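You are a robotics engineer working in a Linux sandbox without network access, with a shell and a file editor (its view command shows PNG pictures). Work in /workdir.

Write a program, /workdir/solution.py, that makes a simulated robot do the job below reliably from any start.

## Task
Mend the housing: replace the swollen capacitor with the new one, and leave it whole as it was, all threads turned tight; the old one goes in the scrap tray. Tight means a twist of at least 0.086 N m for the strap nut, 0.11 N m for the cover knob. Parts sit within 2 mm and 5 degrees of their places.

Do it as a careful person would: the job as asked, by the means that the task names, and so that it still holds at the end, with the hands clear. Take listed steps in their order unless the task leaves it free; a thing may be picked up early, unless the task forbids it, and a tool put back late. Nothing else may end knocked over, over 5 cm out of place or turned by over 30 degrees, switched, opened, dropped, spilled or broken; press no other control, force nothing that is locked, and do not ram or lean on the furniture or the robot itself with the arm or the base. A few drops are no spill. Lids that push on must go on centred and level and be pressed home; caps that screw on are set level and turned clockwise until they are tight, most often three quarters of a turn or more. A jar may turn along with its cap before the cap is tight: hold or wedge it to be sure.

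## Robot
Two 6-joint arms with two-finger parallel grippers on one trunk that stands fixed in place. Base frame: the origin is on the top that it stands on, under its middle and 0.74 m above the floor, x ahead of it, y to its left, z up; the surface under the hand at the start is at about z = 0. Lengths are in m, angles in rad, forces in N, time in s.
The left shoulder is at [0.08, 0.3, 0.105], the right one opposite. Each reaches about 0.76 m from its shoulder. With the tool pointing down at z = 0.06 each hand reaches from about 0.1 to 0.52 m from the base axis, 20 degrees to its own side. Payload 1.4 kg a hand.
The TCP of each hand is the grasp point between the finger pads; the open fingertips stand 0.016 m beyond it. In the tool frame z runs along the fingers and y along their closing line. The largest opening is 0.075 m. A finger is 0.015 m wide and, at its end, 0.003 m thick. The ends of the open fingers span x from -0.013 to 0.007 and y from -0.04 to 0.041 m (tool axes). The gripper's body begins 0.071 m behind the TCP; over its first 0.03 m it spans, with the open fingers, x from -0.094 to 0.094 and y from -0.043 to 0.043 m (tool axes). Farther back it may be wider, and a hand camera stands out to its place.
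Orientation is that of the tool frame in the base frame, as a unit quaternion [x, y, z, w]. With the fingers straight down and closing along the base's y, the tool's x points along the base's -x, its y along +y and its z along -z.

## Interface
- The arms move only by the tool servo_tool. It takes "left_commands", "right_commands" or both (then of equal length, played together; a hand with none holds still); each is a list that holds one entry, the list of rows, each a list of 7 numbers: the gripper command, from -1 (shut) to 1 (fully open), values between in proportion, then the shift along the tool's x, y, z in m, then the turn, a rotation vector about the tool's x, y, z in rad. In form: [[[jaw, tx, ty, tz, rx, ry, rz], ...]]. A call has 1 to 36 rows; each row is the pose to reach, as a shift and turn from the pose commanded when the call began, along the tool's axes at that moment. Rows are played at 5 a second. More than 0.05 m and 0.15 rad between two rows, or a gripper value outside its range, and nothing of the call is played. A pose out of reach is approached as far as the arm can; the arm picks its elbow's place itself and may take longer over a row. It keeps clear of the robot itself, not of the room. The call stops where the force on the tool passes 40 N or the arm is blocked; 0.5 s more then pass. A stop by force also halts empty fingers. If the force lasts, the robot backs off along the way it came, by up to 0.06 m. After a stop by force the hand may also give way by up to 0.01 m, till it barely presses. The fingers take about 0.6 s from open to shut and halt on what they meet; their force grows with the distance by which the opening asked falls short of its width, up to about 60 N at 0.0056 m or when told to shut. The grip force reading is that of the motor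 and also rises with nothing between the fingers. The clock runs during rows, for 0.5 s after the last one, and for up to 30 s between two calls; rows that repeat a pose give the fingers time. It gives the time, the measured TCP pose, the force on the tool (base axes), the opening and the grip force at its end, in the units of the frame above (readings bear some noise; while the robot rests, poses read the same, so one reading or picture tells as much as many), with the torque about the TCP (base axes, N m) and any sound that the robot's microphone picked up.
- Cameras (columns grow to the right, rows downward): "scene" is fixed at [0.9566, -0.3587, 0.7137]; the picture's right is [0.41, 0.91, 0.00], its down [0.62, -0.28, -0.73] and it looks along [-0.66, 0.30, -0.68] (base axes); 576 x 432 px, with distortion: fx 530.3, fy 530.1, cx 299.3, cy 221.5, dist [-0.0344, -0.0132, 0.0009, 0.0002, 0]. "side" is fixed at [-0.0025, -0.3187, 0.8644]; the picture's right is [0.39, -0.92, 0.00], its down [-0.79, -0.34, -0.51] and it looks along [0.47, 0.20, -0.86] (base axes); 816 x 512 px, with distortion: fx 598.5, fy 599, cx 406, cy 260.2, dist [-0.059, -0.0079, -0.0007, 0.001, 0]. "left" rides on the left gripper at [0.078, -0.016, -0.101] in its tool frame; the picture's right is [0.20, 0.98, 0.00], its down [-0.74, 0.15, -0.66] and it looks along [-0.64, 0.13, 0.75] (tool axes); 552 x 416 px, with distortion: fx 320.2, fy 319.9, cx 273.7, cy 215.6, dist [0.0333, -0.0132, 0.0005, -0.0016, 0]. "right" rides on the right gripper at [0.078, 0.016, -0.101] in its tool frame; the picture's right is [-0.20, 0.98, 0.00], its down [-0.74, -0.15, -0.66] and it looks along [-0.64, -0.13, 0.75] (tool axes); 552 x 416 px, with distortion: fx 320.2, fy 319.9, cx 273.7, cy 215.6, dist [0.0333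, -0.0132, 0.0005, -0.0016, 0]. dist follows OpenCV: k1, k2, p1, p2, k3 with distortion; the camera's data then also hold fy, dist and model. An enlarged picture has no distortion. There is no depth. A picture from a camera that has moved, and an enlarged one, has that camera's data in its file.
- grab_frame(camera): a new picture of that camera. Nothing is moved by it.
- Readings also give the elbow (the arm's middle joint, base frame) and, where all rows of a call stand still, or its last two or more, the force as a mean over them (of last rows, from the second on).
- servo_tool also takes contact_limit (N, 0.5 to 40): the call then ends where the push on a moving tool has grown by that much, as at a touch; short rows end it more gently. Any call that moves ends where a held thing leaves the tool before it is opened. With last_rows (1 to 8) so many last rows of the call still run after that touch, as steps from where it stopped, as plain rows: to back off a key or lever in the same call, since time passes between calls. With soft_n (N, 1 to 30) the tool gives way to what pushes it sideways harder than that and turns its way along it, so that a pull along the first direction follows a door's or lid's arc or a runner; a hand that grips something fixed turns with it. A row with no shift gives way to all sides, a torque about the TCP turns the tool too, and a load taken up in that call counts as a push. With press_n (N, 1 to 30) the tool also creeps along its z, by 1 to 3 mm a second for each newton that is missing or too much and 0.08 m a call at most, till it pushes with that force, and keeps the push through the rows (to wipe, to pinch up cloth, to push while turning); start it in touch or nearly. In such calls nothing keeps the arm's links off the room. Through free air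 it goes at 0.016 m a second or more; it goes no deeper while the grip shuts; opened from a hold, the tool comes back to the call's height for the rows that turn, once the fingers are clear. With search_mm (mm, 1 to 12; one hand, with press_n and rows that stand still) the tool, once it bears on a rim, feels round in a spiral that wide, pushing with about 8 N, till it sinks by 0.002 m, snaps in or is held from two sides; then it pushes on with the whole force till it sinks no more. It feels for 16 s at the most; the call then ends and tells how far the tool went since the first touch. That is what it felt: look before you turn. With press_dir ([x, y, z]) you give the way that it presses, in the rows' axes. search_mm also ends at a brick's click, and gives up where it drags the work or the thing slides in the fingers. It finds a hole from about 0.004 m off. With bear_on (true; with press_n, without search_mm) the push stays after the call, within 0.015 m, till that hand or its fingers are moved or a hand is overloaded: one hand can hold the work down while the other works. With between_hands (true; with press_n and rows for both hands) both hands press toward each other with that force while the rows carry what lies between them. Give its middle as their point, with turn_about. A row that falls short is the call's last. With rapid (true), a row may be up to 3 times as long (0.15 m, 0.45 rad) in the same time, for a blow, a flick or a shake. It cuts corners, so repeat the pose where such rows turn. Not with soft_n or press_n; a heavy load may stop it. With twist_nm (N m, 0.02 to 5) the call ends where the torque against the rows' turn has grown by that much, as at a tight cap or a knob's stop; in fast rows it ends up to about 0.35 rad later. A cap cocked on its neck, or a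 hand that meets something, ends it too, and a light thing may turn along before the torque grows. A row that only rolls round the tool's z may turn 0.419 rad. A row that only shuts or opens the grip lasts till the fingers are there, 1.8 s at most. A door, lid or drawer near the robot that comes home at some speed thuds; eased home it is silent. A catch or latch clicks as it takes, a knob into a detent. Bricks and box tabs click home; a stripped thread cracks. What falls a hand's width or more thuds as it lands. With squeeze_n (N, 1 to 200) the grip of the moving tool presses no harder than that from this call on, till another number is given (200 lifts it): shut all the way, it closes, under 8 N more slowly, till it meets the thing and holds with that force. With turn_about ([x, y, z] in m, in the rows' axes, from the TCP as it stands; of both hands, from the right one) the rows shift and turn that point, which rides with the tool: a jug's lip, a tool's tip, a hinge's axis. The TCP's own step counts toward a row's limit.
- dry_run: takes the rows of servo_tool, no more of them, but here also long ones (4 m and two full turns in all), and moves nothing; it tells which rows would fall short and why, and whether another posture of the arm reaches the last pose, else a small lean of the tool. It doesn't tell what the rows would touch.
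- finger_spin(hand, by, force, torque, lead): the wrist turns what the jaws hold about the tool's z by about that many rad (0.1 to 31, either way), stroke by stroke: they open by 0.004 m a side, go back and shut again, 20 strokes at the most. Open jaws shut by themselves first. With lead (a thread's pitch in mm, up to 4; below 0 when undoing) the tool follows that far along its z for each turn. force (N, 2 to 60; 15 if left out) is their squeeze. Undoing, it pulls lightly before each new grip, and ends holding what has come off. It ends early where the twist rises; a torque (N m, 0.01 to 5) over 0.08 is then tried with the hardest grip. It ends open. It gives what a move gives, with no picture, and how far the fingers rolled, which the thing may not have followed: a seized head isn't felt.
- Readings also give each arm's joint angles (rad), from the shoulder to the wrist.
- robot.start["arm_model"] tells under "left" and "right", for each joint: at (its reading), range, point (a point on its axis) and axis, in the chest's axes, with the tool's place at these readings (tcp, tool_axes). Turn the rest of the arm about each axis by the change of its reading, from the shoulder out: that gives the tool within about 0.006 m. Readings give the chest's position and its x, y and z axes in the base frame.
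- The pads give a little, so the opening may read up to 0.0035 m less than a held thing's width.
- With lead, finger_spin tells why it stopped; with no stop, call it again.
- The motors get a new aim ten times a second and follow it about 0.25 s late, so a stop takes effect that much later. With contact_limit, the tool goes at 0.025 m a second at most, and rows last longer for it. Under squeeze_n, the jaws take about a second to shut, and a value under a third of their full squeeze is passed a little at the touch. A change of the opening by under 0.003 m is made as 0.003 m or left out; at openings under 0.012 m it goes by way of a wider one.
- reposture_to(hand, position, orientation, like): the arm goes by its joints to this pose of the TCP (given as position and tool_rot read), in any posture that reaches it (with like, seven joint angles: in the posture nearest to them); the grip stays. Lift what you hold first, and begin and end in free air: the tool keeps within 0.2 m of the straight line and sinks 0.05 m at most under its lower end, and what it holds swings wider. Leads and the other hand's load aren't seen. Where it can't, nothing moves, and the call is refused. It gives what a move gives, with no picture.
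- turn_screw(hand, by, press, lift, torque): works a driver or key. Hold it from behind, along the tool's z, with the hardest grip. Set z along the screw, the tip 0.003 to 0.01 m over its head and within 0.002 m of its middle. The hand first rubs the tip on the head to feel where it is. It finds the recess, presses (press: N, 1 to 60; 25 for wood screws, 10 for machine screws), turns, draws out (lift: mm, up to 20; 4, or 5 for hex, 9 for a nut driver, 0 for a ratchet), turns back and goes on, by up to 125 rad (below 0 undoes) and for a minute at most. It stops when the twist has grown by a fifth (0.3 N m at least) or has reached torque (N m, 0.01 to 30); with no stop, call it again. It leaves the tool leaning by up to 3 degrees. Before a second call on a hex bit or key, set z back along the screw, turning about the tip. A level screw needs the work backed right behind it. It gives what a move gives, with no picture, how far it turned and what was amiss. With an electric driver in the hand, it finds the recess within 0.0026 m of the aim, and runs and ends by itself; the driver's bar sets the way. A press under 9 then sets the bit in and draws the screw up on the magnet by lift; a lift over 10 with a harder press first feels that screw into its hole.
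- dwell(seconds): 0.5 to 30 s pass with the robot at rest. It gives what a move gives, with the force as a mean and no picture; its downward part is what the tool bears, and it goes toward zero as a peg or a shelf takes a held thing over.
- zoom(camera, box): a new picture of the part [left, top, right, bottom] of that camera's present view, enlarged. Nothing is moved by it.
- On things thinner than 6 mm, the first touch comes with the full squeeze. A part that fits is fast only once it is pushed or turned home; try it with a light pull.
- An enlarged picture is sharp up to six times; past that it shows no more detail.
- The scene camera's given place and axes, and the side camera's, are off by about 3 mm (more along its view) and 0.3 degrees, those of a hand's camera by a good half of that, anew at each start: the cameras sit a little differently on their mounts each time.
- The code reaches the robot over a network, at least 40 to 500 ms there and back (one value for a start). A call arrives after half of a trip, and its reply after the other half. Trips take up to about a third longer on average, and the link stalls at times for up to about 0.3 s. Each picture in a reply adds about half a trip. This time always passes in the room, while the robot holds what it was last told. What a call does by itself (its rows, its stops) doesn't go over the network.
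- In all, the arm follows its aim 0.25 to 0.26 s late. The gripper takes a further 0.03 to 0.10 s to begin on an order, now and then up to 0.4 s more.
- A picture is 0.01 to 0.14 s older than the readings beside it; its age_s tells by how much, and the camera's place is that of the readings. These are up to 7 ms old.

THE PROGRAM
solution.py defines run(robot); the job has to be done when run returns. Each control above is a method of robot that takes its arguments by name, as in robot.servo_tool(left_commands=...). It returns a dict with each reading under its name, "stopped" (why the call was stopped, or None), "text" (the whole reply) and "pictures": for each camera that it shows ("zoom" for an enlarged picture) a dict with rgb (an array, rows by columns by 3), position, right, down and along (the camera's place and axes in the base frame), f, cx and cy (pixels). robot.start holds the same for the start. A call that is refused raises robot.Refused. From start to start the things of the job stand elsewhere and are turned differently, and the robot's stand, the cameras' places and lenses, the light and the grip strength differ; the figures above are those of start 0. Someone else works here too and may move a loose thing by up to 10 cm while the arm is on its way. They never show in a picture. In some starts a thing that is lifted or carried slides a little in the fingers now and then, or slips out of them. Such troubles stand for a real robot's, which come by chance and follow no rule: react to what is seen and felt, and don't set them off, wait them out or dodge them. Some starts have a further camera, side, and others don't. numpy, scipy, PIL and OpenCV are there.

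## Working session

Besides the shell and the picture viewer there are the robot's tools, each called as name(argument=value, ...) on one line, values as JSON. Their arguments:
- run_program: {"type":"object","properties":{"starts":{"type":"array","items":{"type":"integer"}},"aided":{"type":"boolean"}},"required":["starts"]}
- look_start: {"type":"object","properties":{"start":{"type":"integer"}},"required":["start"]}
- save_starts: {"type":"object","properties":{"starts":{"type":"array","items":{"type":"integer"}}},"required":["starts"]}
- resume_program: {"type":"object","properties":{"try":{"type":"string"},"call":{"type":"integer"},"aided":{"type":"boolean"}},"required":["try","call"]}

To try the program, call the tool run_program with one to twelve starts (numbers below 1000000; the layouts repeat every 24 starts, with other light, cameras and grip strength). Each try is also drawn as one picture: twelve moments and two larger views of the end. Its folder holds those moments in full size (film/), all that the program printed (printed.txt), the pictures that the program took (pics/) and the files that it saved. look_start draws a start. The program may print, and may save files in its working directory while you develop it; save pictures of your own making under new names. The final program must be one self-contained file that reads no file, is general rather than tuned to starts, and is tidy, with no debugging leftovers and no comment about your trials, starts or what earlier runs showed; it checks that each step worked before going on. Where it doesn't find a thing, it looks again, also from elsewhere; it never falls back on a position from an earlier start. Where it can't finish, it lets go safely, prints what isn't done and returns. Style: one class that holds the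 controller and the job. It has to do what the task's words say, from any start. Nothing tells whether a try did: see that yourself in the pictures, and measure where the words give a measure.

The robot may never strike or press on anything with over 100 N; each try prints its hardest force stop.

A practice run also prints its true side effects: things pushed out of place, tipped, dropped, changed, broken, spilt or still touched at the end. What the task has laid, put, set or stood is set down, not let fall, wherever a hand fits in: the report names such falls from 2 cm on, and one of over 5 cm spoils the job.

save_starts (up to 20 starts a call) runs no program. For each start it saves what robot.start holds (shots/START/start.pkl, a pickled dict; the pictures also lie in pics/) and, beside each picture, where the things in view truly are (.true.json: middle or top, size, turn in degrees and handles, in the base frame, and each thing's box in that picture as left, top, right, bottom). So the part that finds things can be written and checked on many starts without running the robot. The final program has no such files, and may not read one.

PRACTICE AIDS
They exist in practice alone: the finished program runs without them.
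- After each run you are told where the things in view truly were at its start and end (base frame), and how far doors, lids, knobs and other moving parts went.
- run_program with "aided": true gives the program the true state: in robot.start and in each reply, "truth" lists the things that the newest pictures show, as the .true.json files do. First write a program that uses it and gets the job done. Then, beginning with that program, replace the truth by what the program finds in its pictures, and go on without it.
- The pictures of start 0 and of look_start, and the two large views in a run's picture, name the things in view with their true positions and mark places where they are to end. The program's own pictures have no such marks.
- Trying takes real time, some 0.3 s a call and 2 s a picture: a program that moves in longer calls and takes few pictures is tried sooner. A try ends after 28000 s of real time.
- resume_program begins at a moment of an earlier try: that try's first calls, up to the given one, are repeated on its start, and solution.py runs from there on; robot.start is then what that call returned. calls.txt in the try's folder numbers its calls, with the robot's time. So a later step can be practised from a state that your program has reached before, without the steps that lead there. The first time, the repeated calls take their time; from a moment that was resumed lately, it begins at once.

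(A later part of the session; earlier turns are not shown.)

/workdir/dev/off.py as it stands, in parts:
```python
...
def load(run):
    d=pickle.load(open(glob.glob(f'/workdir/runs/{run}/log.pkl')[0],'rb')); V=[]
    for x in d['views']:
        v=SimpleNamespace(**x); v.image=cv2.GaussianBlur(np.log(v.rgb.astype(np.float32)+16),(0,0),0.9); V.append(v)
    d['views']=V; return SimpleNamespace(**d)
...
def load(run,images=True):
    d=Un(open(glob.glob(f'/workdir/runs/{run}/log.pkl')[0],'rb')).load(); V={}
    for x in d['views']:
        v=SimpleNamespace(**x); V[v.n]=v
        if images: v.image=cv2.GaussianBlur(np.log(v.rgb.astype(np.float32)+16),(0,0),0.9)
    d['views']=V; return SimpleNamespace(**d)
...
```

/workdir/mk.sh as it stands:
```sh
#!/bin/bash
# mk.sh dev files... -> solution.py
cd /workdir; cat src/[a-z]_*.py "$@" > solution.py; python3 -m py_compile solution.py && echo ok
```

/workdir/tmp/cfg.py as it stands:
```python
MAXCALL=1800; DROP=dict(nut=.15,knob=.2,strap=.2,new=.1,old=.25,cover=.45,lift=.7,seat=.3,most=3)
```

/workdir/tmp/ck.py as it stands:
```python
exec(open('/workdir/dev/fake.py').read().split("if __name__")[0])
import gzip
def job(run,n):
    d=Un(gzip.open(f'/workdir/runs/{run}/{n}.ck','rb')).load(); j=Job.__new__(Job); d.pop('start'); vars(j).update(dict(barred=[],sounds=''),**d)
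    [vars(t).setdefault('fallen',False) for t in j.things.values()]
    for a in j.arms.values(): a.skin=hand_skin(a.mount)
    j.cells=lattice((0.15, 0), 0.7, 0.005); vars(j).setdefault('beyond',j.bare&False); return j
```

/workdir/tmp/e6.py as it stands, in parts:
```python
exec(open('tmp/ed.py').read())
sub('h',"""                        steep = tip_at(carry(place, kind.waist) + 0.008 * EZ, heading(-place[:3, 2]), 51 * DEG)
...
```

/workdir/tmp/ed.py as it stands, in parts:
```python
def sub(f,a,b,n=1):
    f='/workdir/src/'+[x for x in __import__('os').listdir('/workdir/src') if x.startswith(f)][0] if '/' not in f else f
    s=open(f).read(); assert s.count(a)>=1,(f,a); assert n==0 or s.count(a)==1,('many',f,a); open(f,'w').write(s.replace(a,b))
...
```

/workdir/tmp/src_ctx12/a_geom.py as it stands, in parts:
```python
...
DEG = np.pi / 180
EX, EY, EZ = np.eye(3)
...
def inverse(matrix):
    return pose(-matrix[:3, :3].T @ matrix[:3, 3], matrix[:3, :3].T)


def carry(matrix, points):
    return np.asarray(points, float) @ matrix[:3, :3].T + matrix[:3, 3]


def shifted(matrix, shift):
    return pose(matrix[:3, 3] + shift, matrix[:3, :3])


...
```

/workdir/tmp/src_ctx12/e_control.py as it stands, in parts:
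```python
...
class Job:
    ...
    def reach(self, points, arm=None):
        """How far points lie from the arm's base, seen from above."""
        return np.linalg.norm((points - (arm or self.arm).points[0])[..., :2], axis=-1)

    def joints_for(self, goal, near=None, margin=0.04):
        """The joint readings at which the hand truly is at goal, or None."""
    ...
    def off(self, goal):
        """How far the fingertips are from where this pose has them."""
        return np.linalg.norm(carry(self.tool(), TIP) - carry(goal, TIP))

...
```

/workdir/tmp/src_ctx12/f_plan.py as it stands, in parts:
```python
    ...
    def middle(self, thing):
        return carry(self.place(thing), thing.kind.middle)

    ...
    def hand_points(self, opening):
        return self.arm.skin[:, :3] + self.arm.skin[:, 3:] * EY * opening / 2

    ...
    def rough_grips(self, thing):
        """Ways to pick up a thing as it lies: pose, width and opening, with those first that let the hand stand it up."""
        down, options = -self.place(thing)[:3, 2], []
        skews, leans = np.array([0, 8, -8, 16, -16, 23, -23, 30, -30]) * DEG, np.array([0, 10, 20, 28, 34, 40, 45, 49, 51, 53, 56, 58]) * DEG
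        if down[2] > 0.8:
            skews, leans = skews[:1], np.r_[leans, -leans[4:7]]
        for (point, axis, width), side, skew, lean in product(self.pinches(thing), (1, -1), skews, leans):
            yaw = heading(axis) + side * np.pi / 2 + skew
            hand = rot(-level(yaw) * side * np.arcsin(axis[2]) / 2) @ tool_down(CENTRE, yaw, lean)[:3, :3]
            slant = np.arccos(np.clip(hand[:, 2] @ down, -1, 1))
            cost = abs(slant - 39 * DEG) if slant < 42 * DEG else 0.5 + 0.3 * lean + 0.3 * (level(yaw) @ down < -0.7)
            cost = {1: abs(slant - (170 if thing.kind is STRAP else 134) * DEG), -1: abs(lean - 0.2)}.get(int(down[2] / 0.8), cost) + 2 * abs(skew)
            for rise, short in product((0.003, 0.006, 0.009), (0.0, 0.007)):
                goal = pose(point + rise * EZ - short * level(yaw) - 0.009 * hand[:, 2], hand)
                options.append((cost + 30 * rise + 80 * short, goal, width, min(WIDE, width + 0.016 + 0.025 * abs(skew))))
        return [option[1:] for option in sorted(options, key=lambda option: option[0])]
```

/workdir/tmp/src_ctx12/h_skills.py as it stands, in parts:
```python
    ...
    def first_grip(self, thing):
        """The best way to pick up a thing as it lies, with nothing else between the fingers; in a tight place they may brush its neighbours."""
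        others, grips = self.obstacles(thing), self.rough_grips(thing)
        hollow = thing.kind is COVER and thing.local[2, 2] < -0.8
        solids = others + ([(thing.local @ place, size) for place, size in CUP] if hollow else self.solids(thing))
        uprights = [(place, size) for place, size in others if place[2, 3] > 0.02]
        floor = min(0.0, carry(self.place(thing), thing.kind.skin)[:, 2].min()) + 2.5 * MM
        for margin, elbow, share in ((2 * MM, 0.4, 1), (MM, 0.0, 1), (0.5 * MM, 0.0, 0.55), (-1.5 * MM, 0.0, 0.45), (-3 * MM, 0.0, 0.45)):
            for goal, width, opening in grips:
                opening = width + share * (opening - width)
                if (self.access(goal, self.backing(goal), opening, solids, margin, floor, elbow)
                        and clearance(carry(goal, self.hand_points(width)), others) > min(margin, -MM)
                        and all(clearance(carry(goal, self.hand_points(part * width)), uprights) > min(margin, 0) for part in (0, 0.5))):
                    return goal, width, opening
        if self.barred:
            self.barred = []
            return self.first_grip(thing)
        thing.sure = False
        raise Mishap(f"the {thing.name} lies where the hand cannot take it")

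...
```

View /workdir/tmp/a.png

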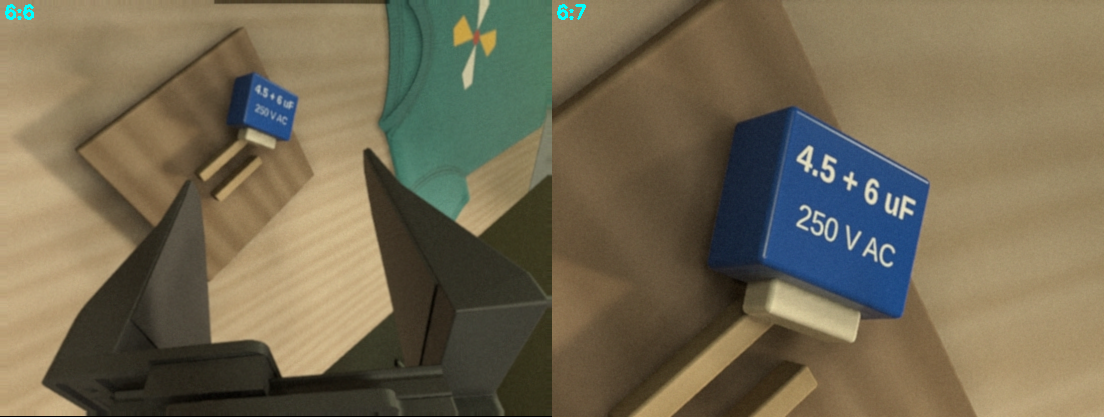

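```bash
cd /workdir; cat > tmp/e1.py <<'E'
exec(open('tmp/ed.py').read())
sub('h','opening, solids, margin, floor, elbow)','opening, solids, margin, floor + min(margin, 0), elbow)')
sub('f','product((0.003, 0.006, 0.009), (0.0, 0.007))','[*product((0.003, 0.006, 0.009), (0.0, 0.007)), (0.012, 0.007)]')
E
python3 tmp/e1.py; ./mk.sh; cat > tmp/q1.py <<'E'
exec(open('/workdir/tmp/ck.py').read())
for run in ['048_start6','042_start6','041_start126']:
  for dz in (0,-.003):
    j=job(run,4); t=j.things['new capacitor']; t.local=shifted(t.local,dz*EZ); print(run, j.middle(t)*1e3, 'r %.0f'%(1e3*j.reach(j.middle(t))),end=' ')
    t0=time.time()
    try:
        g,w,o=j.first_grip(t); print('  grip',(g[:3,3]-j.middle(t))*1e3,'lean %.0f'%(np.arccos(-g[2,2])/DEG),w,o,'elbow %.2f'%j.joints_for(g)[2],'floor %.1f'%(carry(g,j.hand_points(o))[:,2].min()*1e3),'%.0fs'%(time.time()-t0))
    except Mishap as e: print('  ',e,time.time()-t0)
E
python3 tmp/q1.py; sed -n 110,308p src/d_parts.py
```

```text
ok
048_start6 [732.01 -63.76  18.26] r 712   grip [-9.65 -1.8  15.84] lean 58 0.0375 0.06658996938995747 elbow 0.53 floor 4.0 5s
048_start6 [732.01 -63.76  15.26] r 712   grip [-8.7  -3.31 15.84] lean 58 0.0375 0.04921603943953533 elbow 0.35 floor 1.0 23s
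042_start6 [731.7  -63.7   21.79] r 712   grip [-8.78 -3.05 12.94] lean 58 0.0375 0.0635356431989674 elbow 0.44 floor 4.7 7s
042_start6 [731.7  -63.7   18.79] r 712   grip [-8.78 -3.05 15.94] lean 58 0.0375 0.0635356431989674 elbow 0.44 floor 4.7 5s
041_start126 [734.3  -58.94  21.27] r 716   grip [-9.68 -1.59 12.95] lean 58 0.0375 0.06658996938995747 elbow 0.54 floor 4.3 7s
041_start126 [734.3  -58.94  18.27] r 716   grip [-9.68 -1.59 15.95] lean 58 0.0375 0.06658996938995747 elbow 0.54 floor 4.3 5s

def kind(outline, solids, colour=None, radii=(0, 0), period=0.0, **handling):
    """What a thing looks like: radii bound its patch of colour, period is the turn after which it looks the same (0: any)."""
    points = np.vstack([skin(solid, max(4 * MM, solid[1].max() / 7)) for solid in solids])
    return SimpleNamespace(outline=outline, solids=solids, colour=colour, radii=np.array(radii) * MM, period=period, skin=points,
                           middle=(points.min(0) + points.max(0)) / 2, size=np.ptp(points, axis=0), **handling)


def part(outline, solids, colour, radii, period, hold, waist, width, opening, squeeze, leans, entry, rest=0.0, pitch=0.0, twist=0.0):
    """A part of the housing, in mm: the heights at which it is held for fitting and when it lies tumbled, its width there, the height
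    over its seat at which it first meets the housing, and that at which its thread begins. At the torque twist it counts as tight."""
    shape = kind(outline, solids, colour, radii, period, hold=hold * MM, waist=waist * MM * EZ, width=width * MM, opening=opening * MM,
                 squeeze=squeeze, leans=leans, entry=entry * MM, rest=rest * MM, pitch=pitch * MM, twist=twist)
    shape.tilts = (0, 0.15, 0.3, 0.45) if shape.size[2] < 0.02 else (0,)  # those from which it settles upright
    return shape


HOUSING = kind(closed_outline, [drum(0, 0, 70, 0, 15), drum(0, 0, 4.2, 15, 97), SWITCH, TERMINAL, brick(0, -31.25, 38, 22, 15, 24)]
               + [drum(x, y, *rest) for x, y, _ in STUDS / MM for rest in ((4.8, 15, 55.3), (2.5, 55.3, 68))]
               + [brick(*level(turn)[:2] * 65, 5, 34, 15, 24, turn) for turn in np.arange(12) * np.pi / 6], "brown", (42, 95))
TRAY = kind(tray_outline, [brick(0, 0, 130, 110, 0, 4)] + [brick(x, 0, 3.5, 110, 0, 30) for x in (63.5, -63.5)]
            + [brick(0, y, 130, 3.5, 0, 30) for y in (53.5, -53.5)], "red", (36, 100), np.pi)
BOARD = kind(board_outline, [PLANK, *RAILS], "board", (36, 100), np.pi)
LEAFLET = kind(None, [(SHEET @ pose((0, 0.152, -0.005)), np.array([0.44, 0.325, 0.03])), brick(0, 45, 300, 120, 0, 150)])
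COVER = part(cover_outline, [drum(0, 0, 62.2, 0, 56), drum(0, 0, 58, 56, 60), drum(0, 0, 14, 60, 72)], "brown", (36, 90), 0,
             68.4, 68.4, 28, 50, 45, (0.3, 0.38, 0.46, 0.54), 81)
KNOB = part(knob_outline, [drum(0, 0, 12.5, 0, 18)], "brass", (7, 21), 0, 8.5, 8.7, 24, 34, 20, (0.22, 0.3, 0.12, 0.4), 9, 7.5, 1.25, 0.25)
NUT = part(nut_outline, [drum(0, 0, 8.7, 0, 12)], "brass", (5, 15), 0, 9.4, 7.7, 17, 24, 20, (0.22, 0.3, 0.12, 0.4), 10.3, 5.1, 0.8, 0.2)
STRAP = part(strap_outline, [PLATE, STRAP_GRIP], "red", (5, 19), np.pi, 8.7, 13.7, 23.5, 32, 25, (0.1, 0.2, 0.3, 0.0, 0.4), 12.6)
CAPACITOR = part(capacitor_outline, [PLUG, CAN], "blue", (9, 30), np.pi, 31, 24.7, 37.5, 42.5, 40, (0.1, 0.2, 0.3, 0.0, 0.4), 5.8)
SWOLLEN = SimpleNamespace(**{**vars(CAPACITOR), "colour": "soot"})

# The parts in the order in which they come off, with their seats in the housing.
PARTS = {"knob": (KNOB, 88 * MM * EZ), "cover": (COVER, 16 * MM * EZ), "nut 1": (NUT, STUDS[0] + 57.6 * MM * EZ),
         "nut 2": (NUT, STUDS[1] + 57.6 * MM * EZ), "strap": (STRAP, SOCKET + 55.3 * MM * EZ),
         "old capacitor": (SWOLLEN, SOCKET + 18 * MM * EZ), "new capacitor": (CAPACITOR, SOCKET + 18 * MM * EZ)}


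def new_thing(name, kind, holder="table", local=None, sure=True):
    """A thing of the job; local is its place in the frame of its holder: the table, the housing or the hand."""
    return SimpleNamespace(name=name, kind=kind, holder=holder, local=local, sure=sure, raised=0.0, turn=0.0, misses=0, doubts=0,
                           fallen=False)


def postures(kind):
    """The ways in which a part may lie, as rotations."""
    yaws = np.arange(0, 2 * np.pi, 15 * DEG)
    if kind.period:
        tilts = [rot(EX * tilt * DEG) for tilt in (70, 90, 110)] + [rot(EY * np.pi / 2)] * (kind is not STRAP)
        return [rot(EZ * yaw) @ tilt for tilt in tilts for yaw in yaws] + [rot(EZ * yaw) @ rot(EX * tilt) for tilt in (0, np.pi) for yaw in yaws[:12]]
    propped = [rot(EZ * yaw) @ rot(EX * tilt * DEG) for tilt in (14, 30, 164) for yaw in yaws[::3]] * (kind is COVER)
    return [np.eye(3)] + [rot(EZ * yaw) @ rot(EX * np.pi / 2) for yaw in yaws] + [rot(EX * np.pi)] * (kind is not NUT) + propped


def resting(kind, turn, spot):
    """The place in which a thing, turned this way, rests with its middle over a spot."""
    return pose(spot - np.r_[(turn @ kind.middle)[:2], (kind.skin @ turn[2]).min()], turn)


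def find_posture(view, kind, place):
    """The best fit of a part that lies in any way on the same ground, and along the same line of sight, as at this place."""
    pixel, ground, places = project(view, carry(place, kind.middle)), carry(place, kind.skin)[:, 2].min() * EZ, []
    for turn in postures(kind):
        middle = back_project(view, pixel, carry(resting(kind, turn, ground), kind.middle)[2])
        places.append(pose(middle - turn @ kind.middle, turn))
    spread, reaches = np.r_[0.01, 0.01, 0.006, 0.15, 0.15, 0.15], np.array([10, 6, 4, 2.5, 1.5] if kind is COVER else [3, 2, 1.5, 1, 0.7]) * MM
    erect, tumbled = ([place for place in places if (place[2, 2] > 0.99) == up] for up in (True, False))
    fits = [recognise(view, kind.outline, group, 0.3 * kind.size.max() + 0.004, spread, reaches, most) for group, most in ((erect, 6), (tumbled, 24))]
    return max(fits, key=lambda fit: (fit.count > 25) * (fit.support + 0.04 * (fit.place[2, 2] > 0.98)))


def find_overturned(view, kind, point):
    """The spot near a point at which a part's outline shows best, taking it to lie on its back."""
    turns = [rot(EZ * yaw) @ rot(EX * np.pi) for yaw in np.arange(0, kind.period, 12 * DEG)]
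    places = [resting(kind, turn, spot) for spot in lattice(point, 0.08, 0.04) for turn in turns]
    fit = recognise(view, kind.outline, places, 0.022, np.r_[0.01, 0.01, 1e-3, 0.01, 0.01, 0.15], np.array([4, 3, 2, 1.5]) * MM, 16)
    return fit.place[:3, 3] * (1, 1, 0)


def overturned(kind, place):
    """The place of a part that has been turned end over end about its middle."""
    return place @ pose(kind.middle, rot(EX * np.pi)) @ pose(-kind.middle)


def shows_underside(view, kind, place):
    """Whether a standing nut or the knob is upside down: a nut's underside has rays round the hole, and the knob's has the bore."""
    top = carry(place, kind.middle) + kind.middle
    if kind is KNOB:
        spread, reaches = np.r_[[MM] * 3, [1e-3] * 3], np.array([1.5, 1, 0.7]) * MM
        return fit_shape([view], lambda eye: ring(CENTRE, 4.5 * MM, eye, 28), pose(top), spread, reaches).support > 0.6
    face = np.array([[radius * level(turn) for radius in np.linspace(4.4, 6.8, 4) * MM] for turn in np.arange(64) * np.pi / 32])
    shades = sample(view.image, project(view, face + top)).mean((1, 2))
    return np.linalg.norm(np.fft.rfft(shades)[5:20]) / 32 > 0.04


def aligned(kind, place, like):
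    """The same place of a symmetric thing, turned about its own axis so as to be most like another."""
    turn = heading(place[:3, :3].T @ like[:3, 0])
    return place @ upright(CENTRE, turn - wrap(turn, kind.period) if kind.period else turn)


def squared(kind, local):
    """A part's place in the tool frame once the pads have pushed it into line between them."""
    closing = local[1, :3]
    if kind is COVER and abs(local[1, 3]) > 0.04:
        return local
    if kind.period or abs(closing[2]) > 0.7:
        index = np.abs(closing).argmax() if kind.period else 2
        axis = np.eye(3)[index] * np.sign(closing[index])
    else:
        axis = closing if kind is COVER else unit(closing * (1, 1, 0))
    turn = rot(np.cross(local[:3, :3] @ axis, EY)) @ local[:3, :3]
    centre = kind.middle if abs(closing[2]) > 0.7 else kind.hold * EZ
    return pose(carry(local, centre) * (1, 0, 1) - turn @ centre, turn)


def screened(shape, place, solids):
    """The shape of a thing at this place, less what these solids hide."""
    cylinders = [(*at[:2, 3], size[0], at[2, 3] - size[1] / 2, at[2, 3] + size[1] / 2) for at, size in solids if len(size) == 2]
    boxes = [grown(solid, MM) for solid in solids if len(solid[1]) == 3]
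    return lambda eye: placed(inverse(place), unhidden(placed(place, shape(eye)), carry(place, eye), cylinders, boxes))


def masked(view, solids):
    """A copy of the view that is blind to these solids."""
    view = SimpleNamespace(**{**vars(view), "blind": view.blind.copy()})
    for solid in solids:
        points = skin(solid, solid[1].max() / 2)
        points = points[carry(inverse(view.pose), points)[:, 2] > 0.02]
        if len(points):
            paint(view, view.blind, points)
    return view


def find_patches(views, kind, centre=(0.15, 0), reach=0.7, solids=()):
    """Places on the table or on these solids where a patch of the thing's colour and size shows, the likeliest first, with their scores."""
    points = grounded(lattice(centre, reach, kind.radii[0] / 2), solids)
    scores = sum(blob_scores(view, kind.colour, points + kind.middle[2] * EZ, *kind.radii) for view in views)
    return [(points[index], scores[index]) for index in peaks(points, scores, kind.radii[1], 0.15, 4)]


def find_flat(views, kind, *region):
    """The place of a large thing that stands flat on the table, or None."""
    best = 0.95, None
    for point, score in find_patches(views, kind, *region):
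        fits = []
        for view in views:
            centre = point
            for reach in (0.036, 0.014):
                places = [upright(centre, yaw) for yaw in np.arange(0, kind.period or 0.1, 10 * DEG)]
                fits.append(recognise(view, kind.outline, places, reach, np.r_[0.02, 0.02, 1e-4, 1e-3, 1e-3, 0.2], np.array([6, 4, 3, 2]) * MM))
                centre = fits[-1].place[:3, 3]
        fit = max(fits, key=lambda entry: entry.support * entry.count)
        best = max(best, (fit.support + 0.6 * score, flattened(fit.place)), key=lambda entry: entry[0])
    return best[1]


def within_edges(views, cells, marks):
    """Which cells of a square lattice lie within those sides of the table's rectangle that show in these views, round these marks."""
    side, points, slopes = int(len(cells) ** 0.5), [], []
    for view in views:
        pixels = project(view, cells)
        top = sample(view.image, pixels).reshape(side, side, 3)
        along_x, along_y = (cv2.Sobel(top, cv2.CV_32F, dx, 1 - dx) * 125 for dx in (0, 1))
        wood = cv2.dilate(sample(tint(view, "wood"), pixels).reshape(side, side), np.ones((5, 5)))
        edges = (cv2.Canny(along_y.astype(np.int16), along_x.astype(np.int16), 55, 80, L2gradient=True) * wood).ravel() > 127
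        edges &= in_sight(view, pixels, 8)
        points.append(cells[edges])
        slopes.append(np.stack([along_x, along_y], -1).reshape(-1, 3, 2)[edges])
    points, slopes = np.vstack(points), np.vstack(slopes)

    def longest(turn):
        out = level(turn)
        across = np.linalg.norm(slopes @ out[:2], axis=1) > 0.96 * np.linalg.norm(slopes, axis=(1, 2))
        steps = np.arange((marks @ out).max() + 0.03, 1.1, 0.003)
        lengths = np.convolve(np.histogram(points[across] @ out, steps)[0], (1, 1, 1), "same") * 0.005 / np.abs(out).max()
        return lengths.max(), out, steps[lengths.argmax()] + 0.005

    rectangles = ([longest(turn + count * np.pi / 2) for count in range(4)] for turn in np.arange(0, np.pi / 2, 0.4 * DEG))
    sides = max(rectangles, key=lambda lines: sum(length ** 2 for length, _, _ in lines))
    return np.all([(cells @ out < limit) | (length < 0.25) for length, out, limit in sides], axis=0)


def find_leaflet(views, housing):
    """The place of the leaflet, whose face is turned toward the housing, or None."""
    marks, weights = leaflet_marks()
    points, yaws = lattice(housing, 0.54, 0.03), np.arange(0, 2 * np.pi, 9 * DEG)
    offsets = housing[:2] - points[:, :2]
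    ahead, aside = offsets @ np.array([np.sin(yaws), -np.cos(yaws)]), offsets @ np.array([np.cos(yaws), np.sin(yaws)])
    scores = sum(pattern_scores(view, marks, weights, points, yaws) for view in views) * ((ahead > 0.17) & (np.abs(aside) < 0.3))
    best = 0.32, None
    for index in peaks(points, scores.max(1), 0.05, 0.1, 8):
        point, yaw = points[index], yaws[scores[index].argmax()]
        for step in (0.008, 0.003):
            near, turns = lattice(point, 4 * step, step), yaw + np.arange(-4, 5) * 5 * step
            fine = sum(pattern_scores(view, marks, weights, near, turns) for view in views)
            point, yaw = near[fine.max(1).argmax()], turns[fine.max(0).argmax()]
        best = max(best, (fine.max(), upright(point, yaw)), key=lambda entry: entry[0])
    return best[1]
```

```bash
cd /workdir; echo "LAST=5; MAXCALL=500" > tmp/cfg.py; ./mk.sh dev/mix.py tmp/cfg.py
```

```text
ok
```

run_program(starts=[6,30,54,78,102], aided=true)

```text
start 6: the program ran to its end; ended at 556 s after 288 calls; force stops 0; side effects: none; picture: runs/049_start6/film.png
truly, at the start (base frame, m): brown switch housing middle [0.379, -0.174, 0.049], turned 37.0 degrees; housing cover middle [0.379, -0.174, 0.052], turned 37.0 degrees; new capacitor middle [0.732, -0.055, 0.023], turned 148.0 degrees; cover knob middle [0.379, -0.174, 0.097], turned 37.0 degrees; scrap top [0.143, -0.122, 0.004], turned -20.0 degrees; switch housing leaflet middle [0.373, 0.124, 0.133], turned 9.0 degrees; scrap tray middle [0.143, -0.122, 0.015], turned -20.0 degrees; spares board middle [0.706, -0.083, 0.01], turned 22.0 degrees
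truly, at the end (base frame, m): brown switch housing middle [0.379, -0.174, 0.049], turned 37.0 degrees; housing cover middle [0.379, -0.174, 0.052], turned 37.0 degrees; new capacitor middle [0.424, -0.296, 0.019], turned 178.0 degrees; cover knob middle [0.379, -0.174, 0.097], turned 37.0 degrees; scrap top [0.143, -0.122, 0.004], turned -20.0 degrees; switch housing leaflet middle [0.373, 0.124, 0.133], turned 9.0 degrees; scrap tray middle [0.143, -0.122, 0.015], turned -20.0 degrees; spares board middle [0.706, -0.083, 0.01], turned 22.0 degrees
Trying again: the fingers missed the new capacitor.
Trying again: the fingers missed the new capacitor.
Trying again: the fingers missed the new capacitor.
Trying again: the fingers missed the new capacitor.
Trying again: the fingers missed the new capacitor.
Trying again: the fingers missed the new capacitor.
The capacitor is replaced and the housing is closed and tight.

start 30: the program ran to its end; ended at 616 s after 225 calls; force stops 0; side effects: none; picture: runs/049_start30/film.png
truly, at the start (base frame, m): brown switch housing middle [0.379, -0.174, 0.049], turned 37.0 degrees; housing cover middle [0.379, -0.174, 0.052], turned 37.0 degrees; new capacitor middle [0.732, -0.055, 0.023], turned 148.0 degrees; cover knob middle [0.379, -0.174, 0.097], turned 37.0 degrees; scrap top [0.143, -0.122, 0.004], turned -20.0 degrees; switch housing leaflet middle [0.373, 0.124, 0.133], turned 9.0 degrees; scrap tray middle [0.143, -0.122, 0.015], turned -20.0 degrees; spares board middle [0.706, -0.083, 0.01], turned 22.0 degrees
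truly, at the end (base frame, m): brown switch housing middle [0.379, -0.174, 0.049], turned 37.0 degrees; housing cover middle [0.379, -0.174, 0.052], turned 37.0 degrees; new capacitor middle [0.734, -0.034, 0.021], turned 108.0 degrees; cover knob middle [0.379, -0.174, 0.097], turned 37.0 degrees; scrap top [0.143, -0.122, 0.004], turned -20.0 degrees; switch housing leaflet middle [0.373, 0.124, 0.133], turned 9.0 degrees; scrap tray middle [0.143, -0.122, 0.015], turned -20.0 degrees
Trying again: the fingers missed the new capacitor.
Trying again: the fingers missed the new capacitor.
Trying again: the new capacitor lies where the hand cannot take it.
Trying again: the new capacitor lies where the hand cannot take it.
Trying again: the new capacitor lies where the hand cannot take it.
Trying again: the new capacitor lies where the hand cannot take it.
Trying again: the new capacitor lies where the hand cannot take it.
Trying again: the new capacitor lies where the hand cannot take it.
Trying again: the fingers missed the new capacitor.
Trying again: the new capacitor lies where the hand cannot take it.
Trying again: the new capacitor lies where the hand cannot take it.
Trying again: the new capacitor lies where the hand cannot take it.
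Stopped: the new capacitor lies where the hand cannot take it. Not done: stand the new capacitor ready.

start 54: the program ran to its end; ended at 561 s after 181 calls; force stops 0; side effects: none; picture: runs/049_start54/film.png
truly, at the start (base frame, m): brown switch housing middle [0.379, -0.174, 0.049], turned 37.0 degrees; housing cover middle [0.379, -0.174, 0.052], turned 37.0 degrees; new capacitor middle [0.732, -0.055, 0.023], turned 148.0 degrees; cover knob middle [0.379, -0.174, 0.097], turned 37.0 degrees; scrap top [0.143, -0.122, 0.004], turned -20.0 degrees; switch housing leaflet middle [0.373, 0.124, 0.133], turned 9.0 degrees; scrap tray middle [0.143, -0.122, 0.015], turned -20.0 degrees; spares board middle [0.706, -0.083, 0.01], turned 22.0 degrees
truly, at the end (base frame, m): brown switch housing middle [0.379, -0.174, 0.049], turned 37.0 degrees; housing cover middle [0.379, -0.174, 0.052], turned 37.0 degrees; new capacitor middle [0.772, -0.049, 0.017], turned 79.0 degrees; cover knob middle [0.379, -0.174, 0.097], turned 37.0 degrees; scrap top [0.143, -0.122, 0.004], turned -20.0 degrees; switch housing leaflet middle [0.373, 0.124, 0.133], turned 9.0 degrees; scrap tray middle [0.143, -0.122, 0.015], turned -20.0 degrees
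Trying again: the fingers missed the new capacitor.
Trying again: the new capacitor lies where the hand cannot take it.
Trying again: the new capacitor lies where the hand cannot take it.
Trying again: the new capacitor lies where the hand cannot take it.
Trying again: the new capacitor lies where the hand cannot take it.
Trying again: the new capacitor lies where the hand cannot take it.
Trying again: the new capacitor lies where the hand cannot take it.
Trying again: the new capacitor lies where the hand cannot take it.
Trying again: the new capacitor lies where the hand cannot take it.
Trying again: the new capacitor lies where the hand cannot take it.
Trying again: the new capacitor lies where the hand cannot take it.
Trying again: the new capacitor lies where the hand cannot take it.
Stopped: the new capacitor lies where the hand cannot take it. Not done: stand the new capacitor ready.

start 78: the program ran to its end; ended at 569 s after 255 calls; force stops 0; side effects: none; picture: runs/049_start78/film.png
truly, at the start (base frame, m): brown switch housing middle [0.379, -0.174, 0.049], turned 37.0 degrees; housing cover middle [0.379, -0.174, 0.052], turned 37.0 degrees; new capacitor middle [0.732, -0.055, 0.023], turned 148.0 degrees; cover knob middle [0.379, -0.174, 0.097], turned 37.0 degrees; scrap top [0.143, -0.122, 0.004], turned -20.0 degrees; switch housing leaflet middle [0.373, 0.124, 0.133], turned 9.0 degrees; scrap tray middle [0.143, -0.122, 0.015], turned -20.0 degrees; spares board middle [0.706, -0.083, 0.01], turned 22.0 degrees
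truly, at the end (base frame, m): brown switch housing middle [0.379, -0.174, 0.049], turned 37.0 degrees; housing cover middle [0.379, -0.174, 0.052], turned 37.0 degrees; new capacitor middle [0.747, -0.038, 0.021], turned 111.0 degrees; cover knob middle [0.379, -0.174, 0.097], turned 37.0 degrees; scrap top [0.143, -0.122, 0.004], turned -20.0 degrees; switch housing leaflet middle [0.373, 0.124, 0.133], turned 9.0 degrees; scrap tray middle [0.143, -0.122, 0.015], turned -20.0 degrees
Trying again: the fingers missed the new capacitor.
Trying again: the fingers missed the new capacitor.
Trying again: the fingers missed the new capacitor.
Trying again: the fingers missed the new capacitor.
Trying again: the new capacitor lies where the hand cannot take it.
Trying again: the new capacitor lies where the hand cannot take it.
Trying again: the new capacitor lies where the hand cannot take it.
Trying again: the new capacitor lies where the hand cannot take it.
Trying again: the new capacitor lies where the hand cannot take it.
Trying again: the new capacitor lies where the hand cannot take it.
Trying again: the new capacitor lies where the hand cannot take it.
Trying again: the new capacitor lies where the hand cannot take it.
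Stopped: the new capacitor lies where the hand cannot take it. Not done: stand the new capacitor ready.

start 102: the program ran to its end; ended at 455 s after 184 calls; force stops 0; side effects: none; picture: runs/049_start102/film.png
truly, at the start (base frame, m): brown switch housing middle [0.379, -0.174, 0.049], turned 37.0 degrees; housing cover middle [0.379, -0.174, 0.052], turned 37.0 degrees; new capacitor middle [0.732, -0.055, 0.023], turned 148.0 degrees; cover knob middle [0.379, -0.174, 0.097], turned 37.0 degrees; scrap top [0.143, -0.122, 0.004], turned -20.0 degrees; switch housing leaflet middle [0.373, 0.124, 0.133], turned 9.0 degrees; scrap tray middle [0.143, -0.122, 0.015], turned -20.0 degrees; spares board middle [0.706, -0.083, 0.01], turned 22.0 degrees
truly, at the end (base frame, m): brown switch housing middle [0.379, -0.174, 0.049], turned 37.0 degrees; housing cover middle [0.379, -0.174, 0.052], turned 37.0 degrees; new capacitor middle [0.781, -0.026, 0.019], turned 115.0 degrees; cover knob middle [0.379, -0.174, 0.097], turned 37.0 degrees; scrap top [0.143, -0.122, 0.004], turned -20.0 degrees; switch housing leaflet middle [0.373, 0.124, 0.133], turned 9.0 degrees; scrap tray middle [0.143, -0.122, 0.015], turned -20.0 degrees
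Trying again: the fingers missed the new capacitor.
Trying again: the new capacitor lies where the hand cannot take it.
Trying again: the new capacitor lies where the hand cannot take it.
Trying again: the new capacitor lies where the hand cannot take it.
Trying again: the new capacitor lies where the hand cannot take it.
Trying again: the new capacitor lies where the hand cannot take it.
Trying again: the new capacitor lies where the hand cannot take it.
Trying again: the new capacitor lies where the hand cannot take it.
Trying again: the new capacitor lies where the hand cannot take it.
Trying again: the new capacitor lies where the hand cannot take it.
Trying again: the new capacitor lies where the hand cannot take it.
Trying again: the new capacitor lies where the hand cannot take it.
Stopped: the new capacitor lies where the hand cannot take it. Not done: stand the new capacitor ready.
```

```bash
cd /workdir; for s in 6 30 54 78 102; do echo "-- $s"; grep -E "sight  |grasp|MISS|gap|make_out" runs/049_start$s/trace.txt | head -$((s==6?34:9)) | cut -c1-140 | sed 's/new capacitor//'; done; cat tmp/c.py; cat tmp/w.py
```

```text
-- 6
17 26   make_out   d[-19.3 -22.5  21.1] r[-96.7  25.1 -24.9] sup 0.97 n116 v7 err[-0. -8. -5.] tilt 99/97
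24 42   sight   d[-1.3 -1.2  1. ] r[ 0.4  0.4 -0.4] sup 0.92 n113 v8 err[ -1. -10.  -4.] tilt 99/97
27 45   sight   d[ 2.4  1.3 -1. ] r[0.7 0.2 0.5] sup 0.99 n107 v9 err[ 1. -8. -5.] tilt 98/97
38 57    MISS gap 67.1/37.5
52 73   make_out   d[-1.1  0.5 -0.2] r[-1.7 -0.9  0.5] sup 0.96 n116 v11 err[-0. -8. -5.] tilt 99/97
56 110   sight   d[ 1.2 -1.9 -0.6] r[1.1 0.8 0.8] sup 0.99 n111 v12 err[  1. -10.  -6.] tilt 99/97
60 114   sight   d[ 1.3  0.3 -0.2] r[ 0.3 -0.3  0.1] sup 1.00 n101 v13 err[ 2. -9. -6.] tilt 98/97
70 124  grasp  lean 57 r 702
72 129    MISS gap 0.0/37.5
76 134 !! Mishap the fingers missed the  @ prepare>stand_up>pick>grasp>grasp>missed>missed
86 145   make_out   d[-3.7 10.4 -3.6] r[ 5.9 -2.5 -2.9] sup 0.96 n115 v15 err[-1. -7. -5.] tilt 92/90
91 184   sight   d[ 2.4 -1.6 -1. ] r[-0.1 -1.4 -0.1] sup 0.97 n113 v16 err[ 1. -9. -6.] tilt 91/90
94 186   sight   d[-0.2  1.1  0.1] r[0.1 0.2 0. ] sup 0.96 n104 v17 err[ 1. -8. -6.] tilt 91/90
104 197    MISS gap 51.0/37.5
120 214   make_out   d[-0.6  0.9 -0.3] r[-2.2 -3.3  0.3] sup 0.91 n116 v20 err[ 1. -7. -6.] tilt 91/90
126 256   sight   d[ 1.6 -1.7  0.6] r[ 2.1  2.9 -0.1] sup 0.95 n111 v21 err[ 2. -8. -6.] tilt 91/90
130 260   sight   d[-0.2  0.9 -0.1] r[-0.   0.3 -0.1] sup 0.92 n105 v22 err[ 2. -8. -6.] tilt 91/90
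142 272    MISS gap 50.7/37.5
158 291   make_out   d[-1.4  0.7 -0.1] r[-1.6 -2.8  0.2] sup 0.93 n116 v24 err[ 1. -8. -6.] tilt 91/90
164 331   sight   d[ 1.6 -1.4 -0.3] r[ 1.6  2.4 -0.3] sup 0.94 n110 v25 err[ 2. -9. -6.] tilt 91/90
168 335   sight   d[0.  0.7 0. ] r[ 0.   0.2 -0.1] sup 0.89 n106 v26 err[ 2. -9. -6.] tilt 91/90
179 347    MISS gap 50.7/37.5
196 367   make_out   d[-2.2  1.7  0.9] r[-0.2 -0.5  0.4] sup 0.95 n115 v28 err[ 0. -7. -5.] tilt 91/90
202 407   sight   d[ 2.7 -2.  -0.9] r[ 0.2  0.1 -0.2] sup 0.95 n113 v29 err[ 3. -9. -6.] tilt 91/90
206 411   sight   d[0.4 1.3 0.2] r[ 0.   0.4 -0.3] sup 0.94 n105 v30 err[ 3. -8. -6.] tilt 91/90
218 424    MISS gap 50.7/37.5
234 443   make_out   d[-3.7  2.3  0.5] r[-0.1 -0.4  0.2] sup 0.96 n115 v32 err[-0. -6. -5.] tilt 91/90
240 482   sight   d[ 2.5 -2.5 -0.8] r[-0.   0.3 -0.4] sup 0.95 n116 v33 err[ 2. -9. -6.] tilt 91/90
244 486   sight   d[0.3 1.4 0.1] r[-0.1  0.3 -0.2] sup 0.92 n106 v34 err[ 2. -8. -6.] tilt 91/90
255 498  grasp  lean 58 r 705
257 501    gap 36.9/37.5
268 526   sight   d[-2.6 -4.8 -7.2] r[-10.4   2.7   1.4] sup 0.91 n120 v37 err[-10.  -7.  -1.] tilt 90/90
271 536   sight   d[ 2.6 -0.  -1.6] r[-1.3 -4.5  0.7] sup 0.98 n102 v38 err[-7. -7. -2.] tilt 89/90
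273 537   sight   d[-1.   0.1 -0.4] r[ 0.2 -0.1  0. ] sup 0.99 n102 v39 err[-8. -7. -3.] tilt 89/90
-- 30
17 29   make_out   d[-27.2 -12.3  23.1] r[-95.5  25.4 -22.9] sup 0.99 n115 v7 err[-4.  2. -2.] tilt 98/97
25 49   sight   d[ 0.8 -1.   0.1] r[-0.3 -0.   0.5] sup 0.95 n86 v8 err[-3.  1. -2.] tilt 98/97
29 54   sight   d[ 1.3  0.8 -0.2] r[-1.   1.   0.9] sup 0.93 n111 v9 err[-2.  2. -3.] tilt 100/97
38 66  grasp  lean 58 r 704
40 70    MISS gap 0.0/37.5
44 76 !! Mishap the fingers missed the  @ prepare>stand_up>pick>grasp>grasp>missed>missed
54 88   make_out   d[-12.5  33.3  -5.6] r[  6.1  -8.3 -43.1] sup 1.00 n98 v11 err[-6.  3. -3.] tilt 90/90
58 122   sight   d[ 2.9 -1.2 -0.1] r[-0.8  0.6 -0.4] sup 1.00 n128 v12 err[-3.  2. -4.] tilt 90/90
62 126   sight   d[ 2.   1.4 -0.4] r[-0.6  0.9 -1.8] sup 0.91 n145 v13 err[-1.  2. -5.] tilt 91/90
-- 54
16 29   make_out   d[ -5.7 -29.   23.5] r[-95.1  26.2 -26. ] sup 0.95 n115 v7 err[  0. -11.  -2.] tilt 97/97
22 47   sight   d[0.8 1.1 2. ] r[ 0.8  1.5 -0.1] sup 0.96 n120 v8 err[  1. -10.   0.] tilt 98/97
26 52   sight   d[4.3 1.4 0.1] r[0.4 0.5 0.9] sup 0.98 n107 v9 err[ 5. -8.  0.] tilt 97/97
38 68  grasp  lean 58 r 703
40 72    MISS gap 1.0/37.5
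45 79 !! Mishap the fingers missed the  @ prepare>stand_up>pick>grasp>grasp>missed>missed
60 100   make_out   d[25.3 21.8 -5.2] r[-12.    7.4 -56.2] sup 0.91 n102 v13 err[-2. -8. -3.] tilt 109/104
72 144   make_out   d[ 57.8   4.  -18.7] r[  14.2 -175.    13.7] sup 0.89 n102 v16 err[22. -5. -8.] tilt 66/104
82 187   make_out   d[-45.2  -0.3  14.2] r[  8.5 175.4 -20.9] sup 0.91 n138 v19 err[10. -9. -7.] tilt 108/104
-- 78
18 27   make_out   d[-11.4 -25.6  23.5] r[-95.3  25.7 -25.4] sup 0.94 n115 v7 err[-1. -3. -2.] tilt 98/97
26 46   sight   d[1.1 0.6 1. ] r[0.9 1.2 0.1] sup 0.96 n119 v8 err[-0. -2. -1.] tilt 97/97
29 49   sight   d[3.3 1.3 0.6] r[0.  0.3 0.9] sup 1.00 n130 v9 err[ 3. -0. -0.] tilt 98/97
44 64    MISS gap 64.1/37.5
60 82   make_out   d[-4.2 -2.1 -1.6] r[-1.4 -1.6 -1.2] sup 0.94 n116 v11 err[-1. -3. -2.] tilt 98/97
66 99   sight   d[-1.5  0.2  0.7] r[ 0.9  1.1 -0.1] sup 0.96 n114 v12 err[-2. -3. -1.] tilt 98/97
69 102   sight   d[ 1.3  0.9 -0.3] r[0.5 0.3 0.1] sup 0.99 n129 v13 err[-1. -2. -1.] tilt 98/97
78 111    MISS gap 67.0/37.5
92 126   make_out   d[-0.  -1.  -0.2] r[-1.4 -1.2 -0.1] sup 0.96 n115 v15 err[-1. -3. -2.] tilt 98/97
-- 102
17 31   make_out   d[-16.5 -22.8  24. ] r[-94.5  25.4 -24.3] sup 0.96 n116 v7 err[ 3. -4. -1.] tilt 97/97
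25 53   sight   d[-1.1 -1.   0.9] r[-0.7  1.  -0.8] sup 0.96 n114 v8 err[ 2. -5. -1.] tilt 98/97
28 57   sight   d[ 1.   0.9 -0.7] r[ 0.5 -0.2  0. ] sup 1.00 n131 v9 err[ 3. -4. -1.] tilt 97/97
38 71  grasp  lean 58 r 707
41 77    MISS gap 0.0/37.5
45 83 !! Mishap the fingers missed the  @ prepare>stand_up>pick>grasp>grasp>missed>missed
58 101   make_out   d[60.9 46.  10.8] r[-57.4  66.2 -26.5] sup 0.95 n119 v13 err[ 3. -3. -3.] tilt 176/180
68 127   make_out   d[ 2.3 -0.5  1.3] r[ 1.5 -4.1 -0.7] sup 1.00 n119 v15 err[ 7. -3. -1.] tilt 180/180
79 152   make_out   d[-3.3  0.1 -0.3] r[-0.2 -0.4  0.3] sup 1.00 n120 v17 err[ 4. -3. -2.] tilt 179/180
exec(open('/workdir/dev/off.py').read()); np.set_printoptions(precision=1)
d=load(sys.argv[1],False)
for c in d.calls:
    if int(sys.argv[2])<=c['n']<=int(sys.argv[3]):
        r=c["rd"]; h=c["side"]; T=inverse(c['housing'])@c['tool'] if len(sys.argv)<5 else c['tool']
        print(c['n'],'t%.1f'%r['t'],'n%d'%len(c['rows']),'j%.2f'%c['rows'][-1][0],np.array(c['rows'][-1][1:4])*1e3,'tip',carry(T,[0,0,.012])*1e3,'F',np.array(r[h+'_wrist_force']),'Tz %.2f'%r[h+'_wrist_torque'][2],'g%.1f'%(r[h+'_finger_gap']*1e3),'L',c['lead']*1e3,''.join(k[0] for k in c['o']))
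exec(open('/workdir/dev/off.py').read())
ims=[]
for k in sys.argv[3:]:
    if '_start' in k: d=load(k,False); tag=k.split('start')[1]; continue
    ims.append(label(unpack(d.views[int(k)]).rgb,tag+':'+k))
mont(ims,int(sys.argv[1]),scale=float(sys.argv[2]))
```

```bash
cd /workdir; python3 tmp/c.py 049_start102 26 42 w | cut -c1-200; python3 tmp/c.py 049_start30 27 41 w | cut -c1-200; cat > tmp/q2.py <<'E'
exec(open('/workdir/dev/off.py').read()); np.set_printoptions(precision=1,suppress=True)
for run,n,v in [('049_start30',38,9),('049_start54',38,9),('049_start102',38,9),('049_start6',70,13),('049_start6',255,34),('041_start126',67,15),('042_start6',106,17)]:
    d=load(run,False); c=[c for c in d.calls if c['n']<=n][-1]; s=[s for s in d.sights if s['v']==v][-1]
    L=inverse(s['after'])@c['tool']; h=c['side']
    print(run,n,'tip in cap frame',carry(L,[0,0,.016])*1e3,'z',L[:3,2].round(2)*100,'y',L[:3,1]*100,'q',np.array(c['rd'][h+'_joint angles'])*57.3,'tipz %.1f'%(carry(c['tool'],[0,0,.016])[2]*1e3))
E
python3 tmp/q2.py; cat dev/off.py | head -30; python3 -c "
import pickle,numpy as np
s=pickle.load(open('shots/0/start.pkl','rb')); m=s['arm_model']['right']
for k in m: print(k,np.round(m[k],3).tolist())
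"; python3 tmp/w.py 3 0.7 049_start102 8 9 10 049_start30 8 9 10
```

```text
27 t57.0 n4 j0.78 [20.3  3.4 18. ] tip [727.4 -58.1  43.8] F [-3.5 -2.6  0.5] Tz 0.00 g67.0 L [ 0.4 -3.3  6.4 -2.1  1.3  4. ] 
30 t60.6 n3 j0.78 [10.9 -1.5 14.4] tip [733.9 -55.6  24.4] F [-4.2 -2.2 -1.1] Tz 0.01 g67.0 L [ 1.  -6.5  5.3 -0.8  2.   3.7] 
33 t64.5 n1 j0.78 [-2.7 -0.5 -1.7] tip [733.1 -56.3  23.4] F [3.2 1.3 0.2] Tz 0.01 g67.0 L [ 0.9 -6.5  4.5 -3.4  1.5 -2. ] 
35 t67.0 n1 j0.78 [-7.  -0.4 -2.6] tip [734.5 -55.7  32.4] F [0.  0.2 0. ] Tz -0.03 g67.0 L [ 0.4 -5.2  7.2 -5.5  0.3 -4. ] 
38 t71.1 n1 j0.78 [5.6 0.  2. ] tip [734.8 -56.3  28.8] F [ 1.1  0.1 -0.1] Tz -0.02 g67.0 L [-0.9 -4.9  9.  -2.2 -2.  -4. ] 
41 t76.8 n1 j-1.00 [0. 0. 0.] tip [733.8 -56.3  25.6] F [ 0.2 -0.1  0.3] Tz 0.02 g0.0 L [-0.4 -1.  -9.   5.5  1.1 -0. ] s
28 t53.5 n4 j0.78 [19.8  2.9 19.1] tip [724.7 -54.   52.6] F [-1.9 -1.4 -0.8] Tz -0.04 g67.0 L [ 3.5  4.8  2.7 -0.6 -2.  -1.6] 
32 t58.0 n3 j0.78 [14.4  1.2 15.3] tip [729.9 -49.   31.7] F [-6.9 -2.2 -0.8] Tz -0.02 g67.0 L [ 3.2  6.5 -7.4  5.5  1.7  1.5] 
35 t62.0 n1 j0.78 [ 3.7 -0.4  0.1] tip [726.1 -50.2  17.9] F [ 2.6 -0.3  0. ] Tz 0.00 g67.0 L [ 2.3 -6.5 -6.  -2.2  2.   4. ] 
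38 t65.8 n2 j0.78 [-12.3  -1.7  -4.2] tip [728.7 -49.7  29. ] F [ 2.2  1.2 -0.2] Tz -0.01 g67.0 L [ 2.1 -4.4 -9.   0.6  2.   2.3] 
40 t70.1 n1 j-1.00 [0. 0. 0.] tip [730.1 -49.   37.2] F [1.8 1.4 0.1] Tz -0.01 g0.0 L [ 1.9  2.7 -1.1 -0.1  2.   0.3] s
"""offline helpers: exec(open('dev/off.py').read())"""
import sys,pickle,glob,json,time
exec(''.join(open(f).read() for f in sorted(glob.glob('/workdir/src/[a-d]_*.py'))))
np.set_printoptions(precision=2, suppress=True, linewidth=170)
def toolof(rd,h): return pose(rd[h+'_position'],Rotation.from_quat(rd[h+'_tool_rot']).as_matrix())
def blindfingers(v,M,gap,grow=0.002):
    for s in finger_solids(gap):
        P=carry(M,s); L=carry(inverse(v.pose),P)
        paint(v,v.blind,P,grow*v.focal[0]/0.13)
def draw(v,shape=None,place=None,s=2,col=(0,255,0),im=None,blind=True):
    if im is None:
        im=v.rgb.copy()
        if blind: im[v.blind>0]=(im[v.blind>0]*0.7+[40,0,40]).astype(np.uint8)
        im=cv2.resize(im,None,fx=s,fy=s,interpolation=cv2.INTER_CUBIC)
    if shape is not None:
        for u in trace(v,shape,place)[1]: cv2.circle(im,tuple(np.round(((u+.5)*s-.5)*16).astype(int)),14,col,-1,cv2.LINE_AA,4)
    return im
def mont(ims,n,f='/workdir/tmp/a.png',scale=1):
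    h=max(i.shape[0] for i in ims); w=max(i.shape[1] for i in ims)
    M=np.zeros((h*((len(ims)+n-1)//n),w*n,3),np.uint8)
    for k,i in enumerate(ims): M[k//n*h:k//n*h+i.shape[0],k%n*w:k%n*w+i.shape[1]]=i
    if scale!=1: M=cv2.resize(M,None,fx=scale,fy=scale,interpolation=cv2.INTER_AREA)
    cv2.imwrite(f,M[...,::-1])
def tune(items,shape,PD,keys,spread,its=4,reach=.0008,sd=1.0):
    """items: list of [view,place]; refines PD and the places"""
    P0=dict(PD)
    for it in range(its):
        n=len(keys); A=np.eye(n)/sd**2; b=np.array([P0[k]-PD[k] for k in keys])/sd**2; back=[]; allg=[]
        for v,pl in items:
            rates,gaps,cl,gr=measure_edges(v,shape,pl,reach); X0=trace(v,shape,pl)[0]; D=[]
at [0.006, 0.451, 0.0, 1.286, 1.427, 1.566, 0.002]
range [[-2.583, 3.019], [-1.536, 2.059], [0.0, 0.0], [0.035, 3.054], [-1.536, 1.536], [0.035, 3.107], [-2.059, 2.059]]
point [[0.06, -0.3, -0.041], [0.08, -0.3, 0.0], [0.08, -0.3, 0.0], [0.195, -0.299, 0.238], [0.446, -0.298, 0.256], [0.484, -0.297, 0.182], [0.444, -0.297, 0.147]]
axis [[0.0, 0.0, 1.0], [-0.006, 1.0, 0.0], [0.0, 0.0, 0.0], [-0.006, 1.0, 0.0], [-0.006, 1.0, 0.0], [-1.0, -0.006, 0.022], [-0.022, 0.005, -1.0]]Traceback (most recent call last):
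  File "/workdir/tmp/q2.py", line 3, in <module>
    d=load(run,False); c=[c for c in d.calls if c['n']<=n][-1]; s=[s for s in d.sights if s['v']==v][-1]
                                                                                          ~^^^^^
TypeError: 'types.SimpleNamespace' object is not subscriptable
Traceback (most recent call last):
  File "<string>", line 4, in <module>
    for k in m: print(k,np.round(m[k],3).tolist())
                        ~~~~~~~~^^^^^^^^
numpy._core._exceptions._UFuncOutputCastingError: Cannot cast ufunc 'multiply' output from dtype('float64') to dtype('bool') with casting rule 'same_kind'
```

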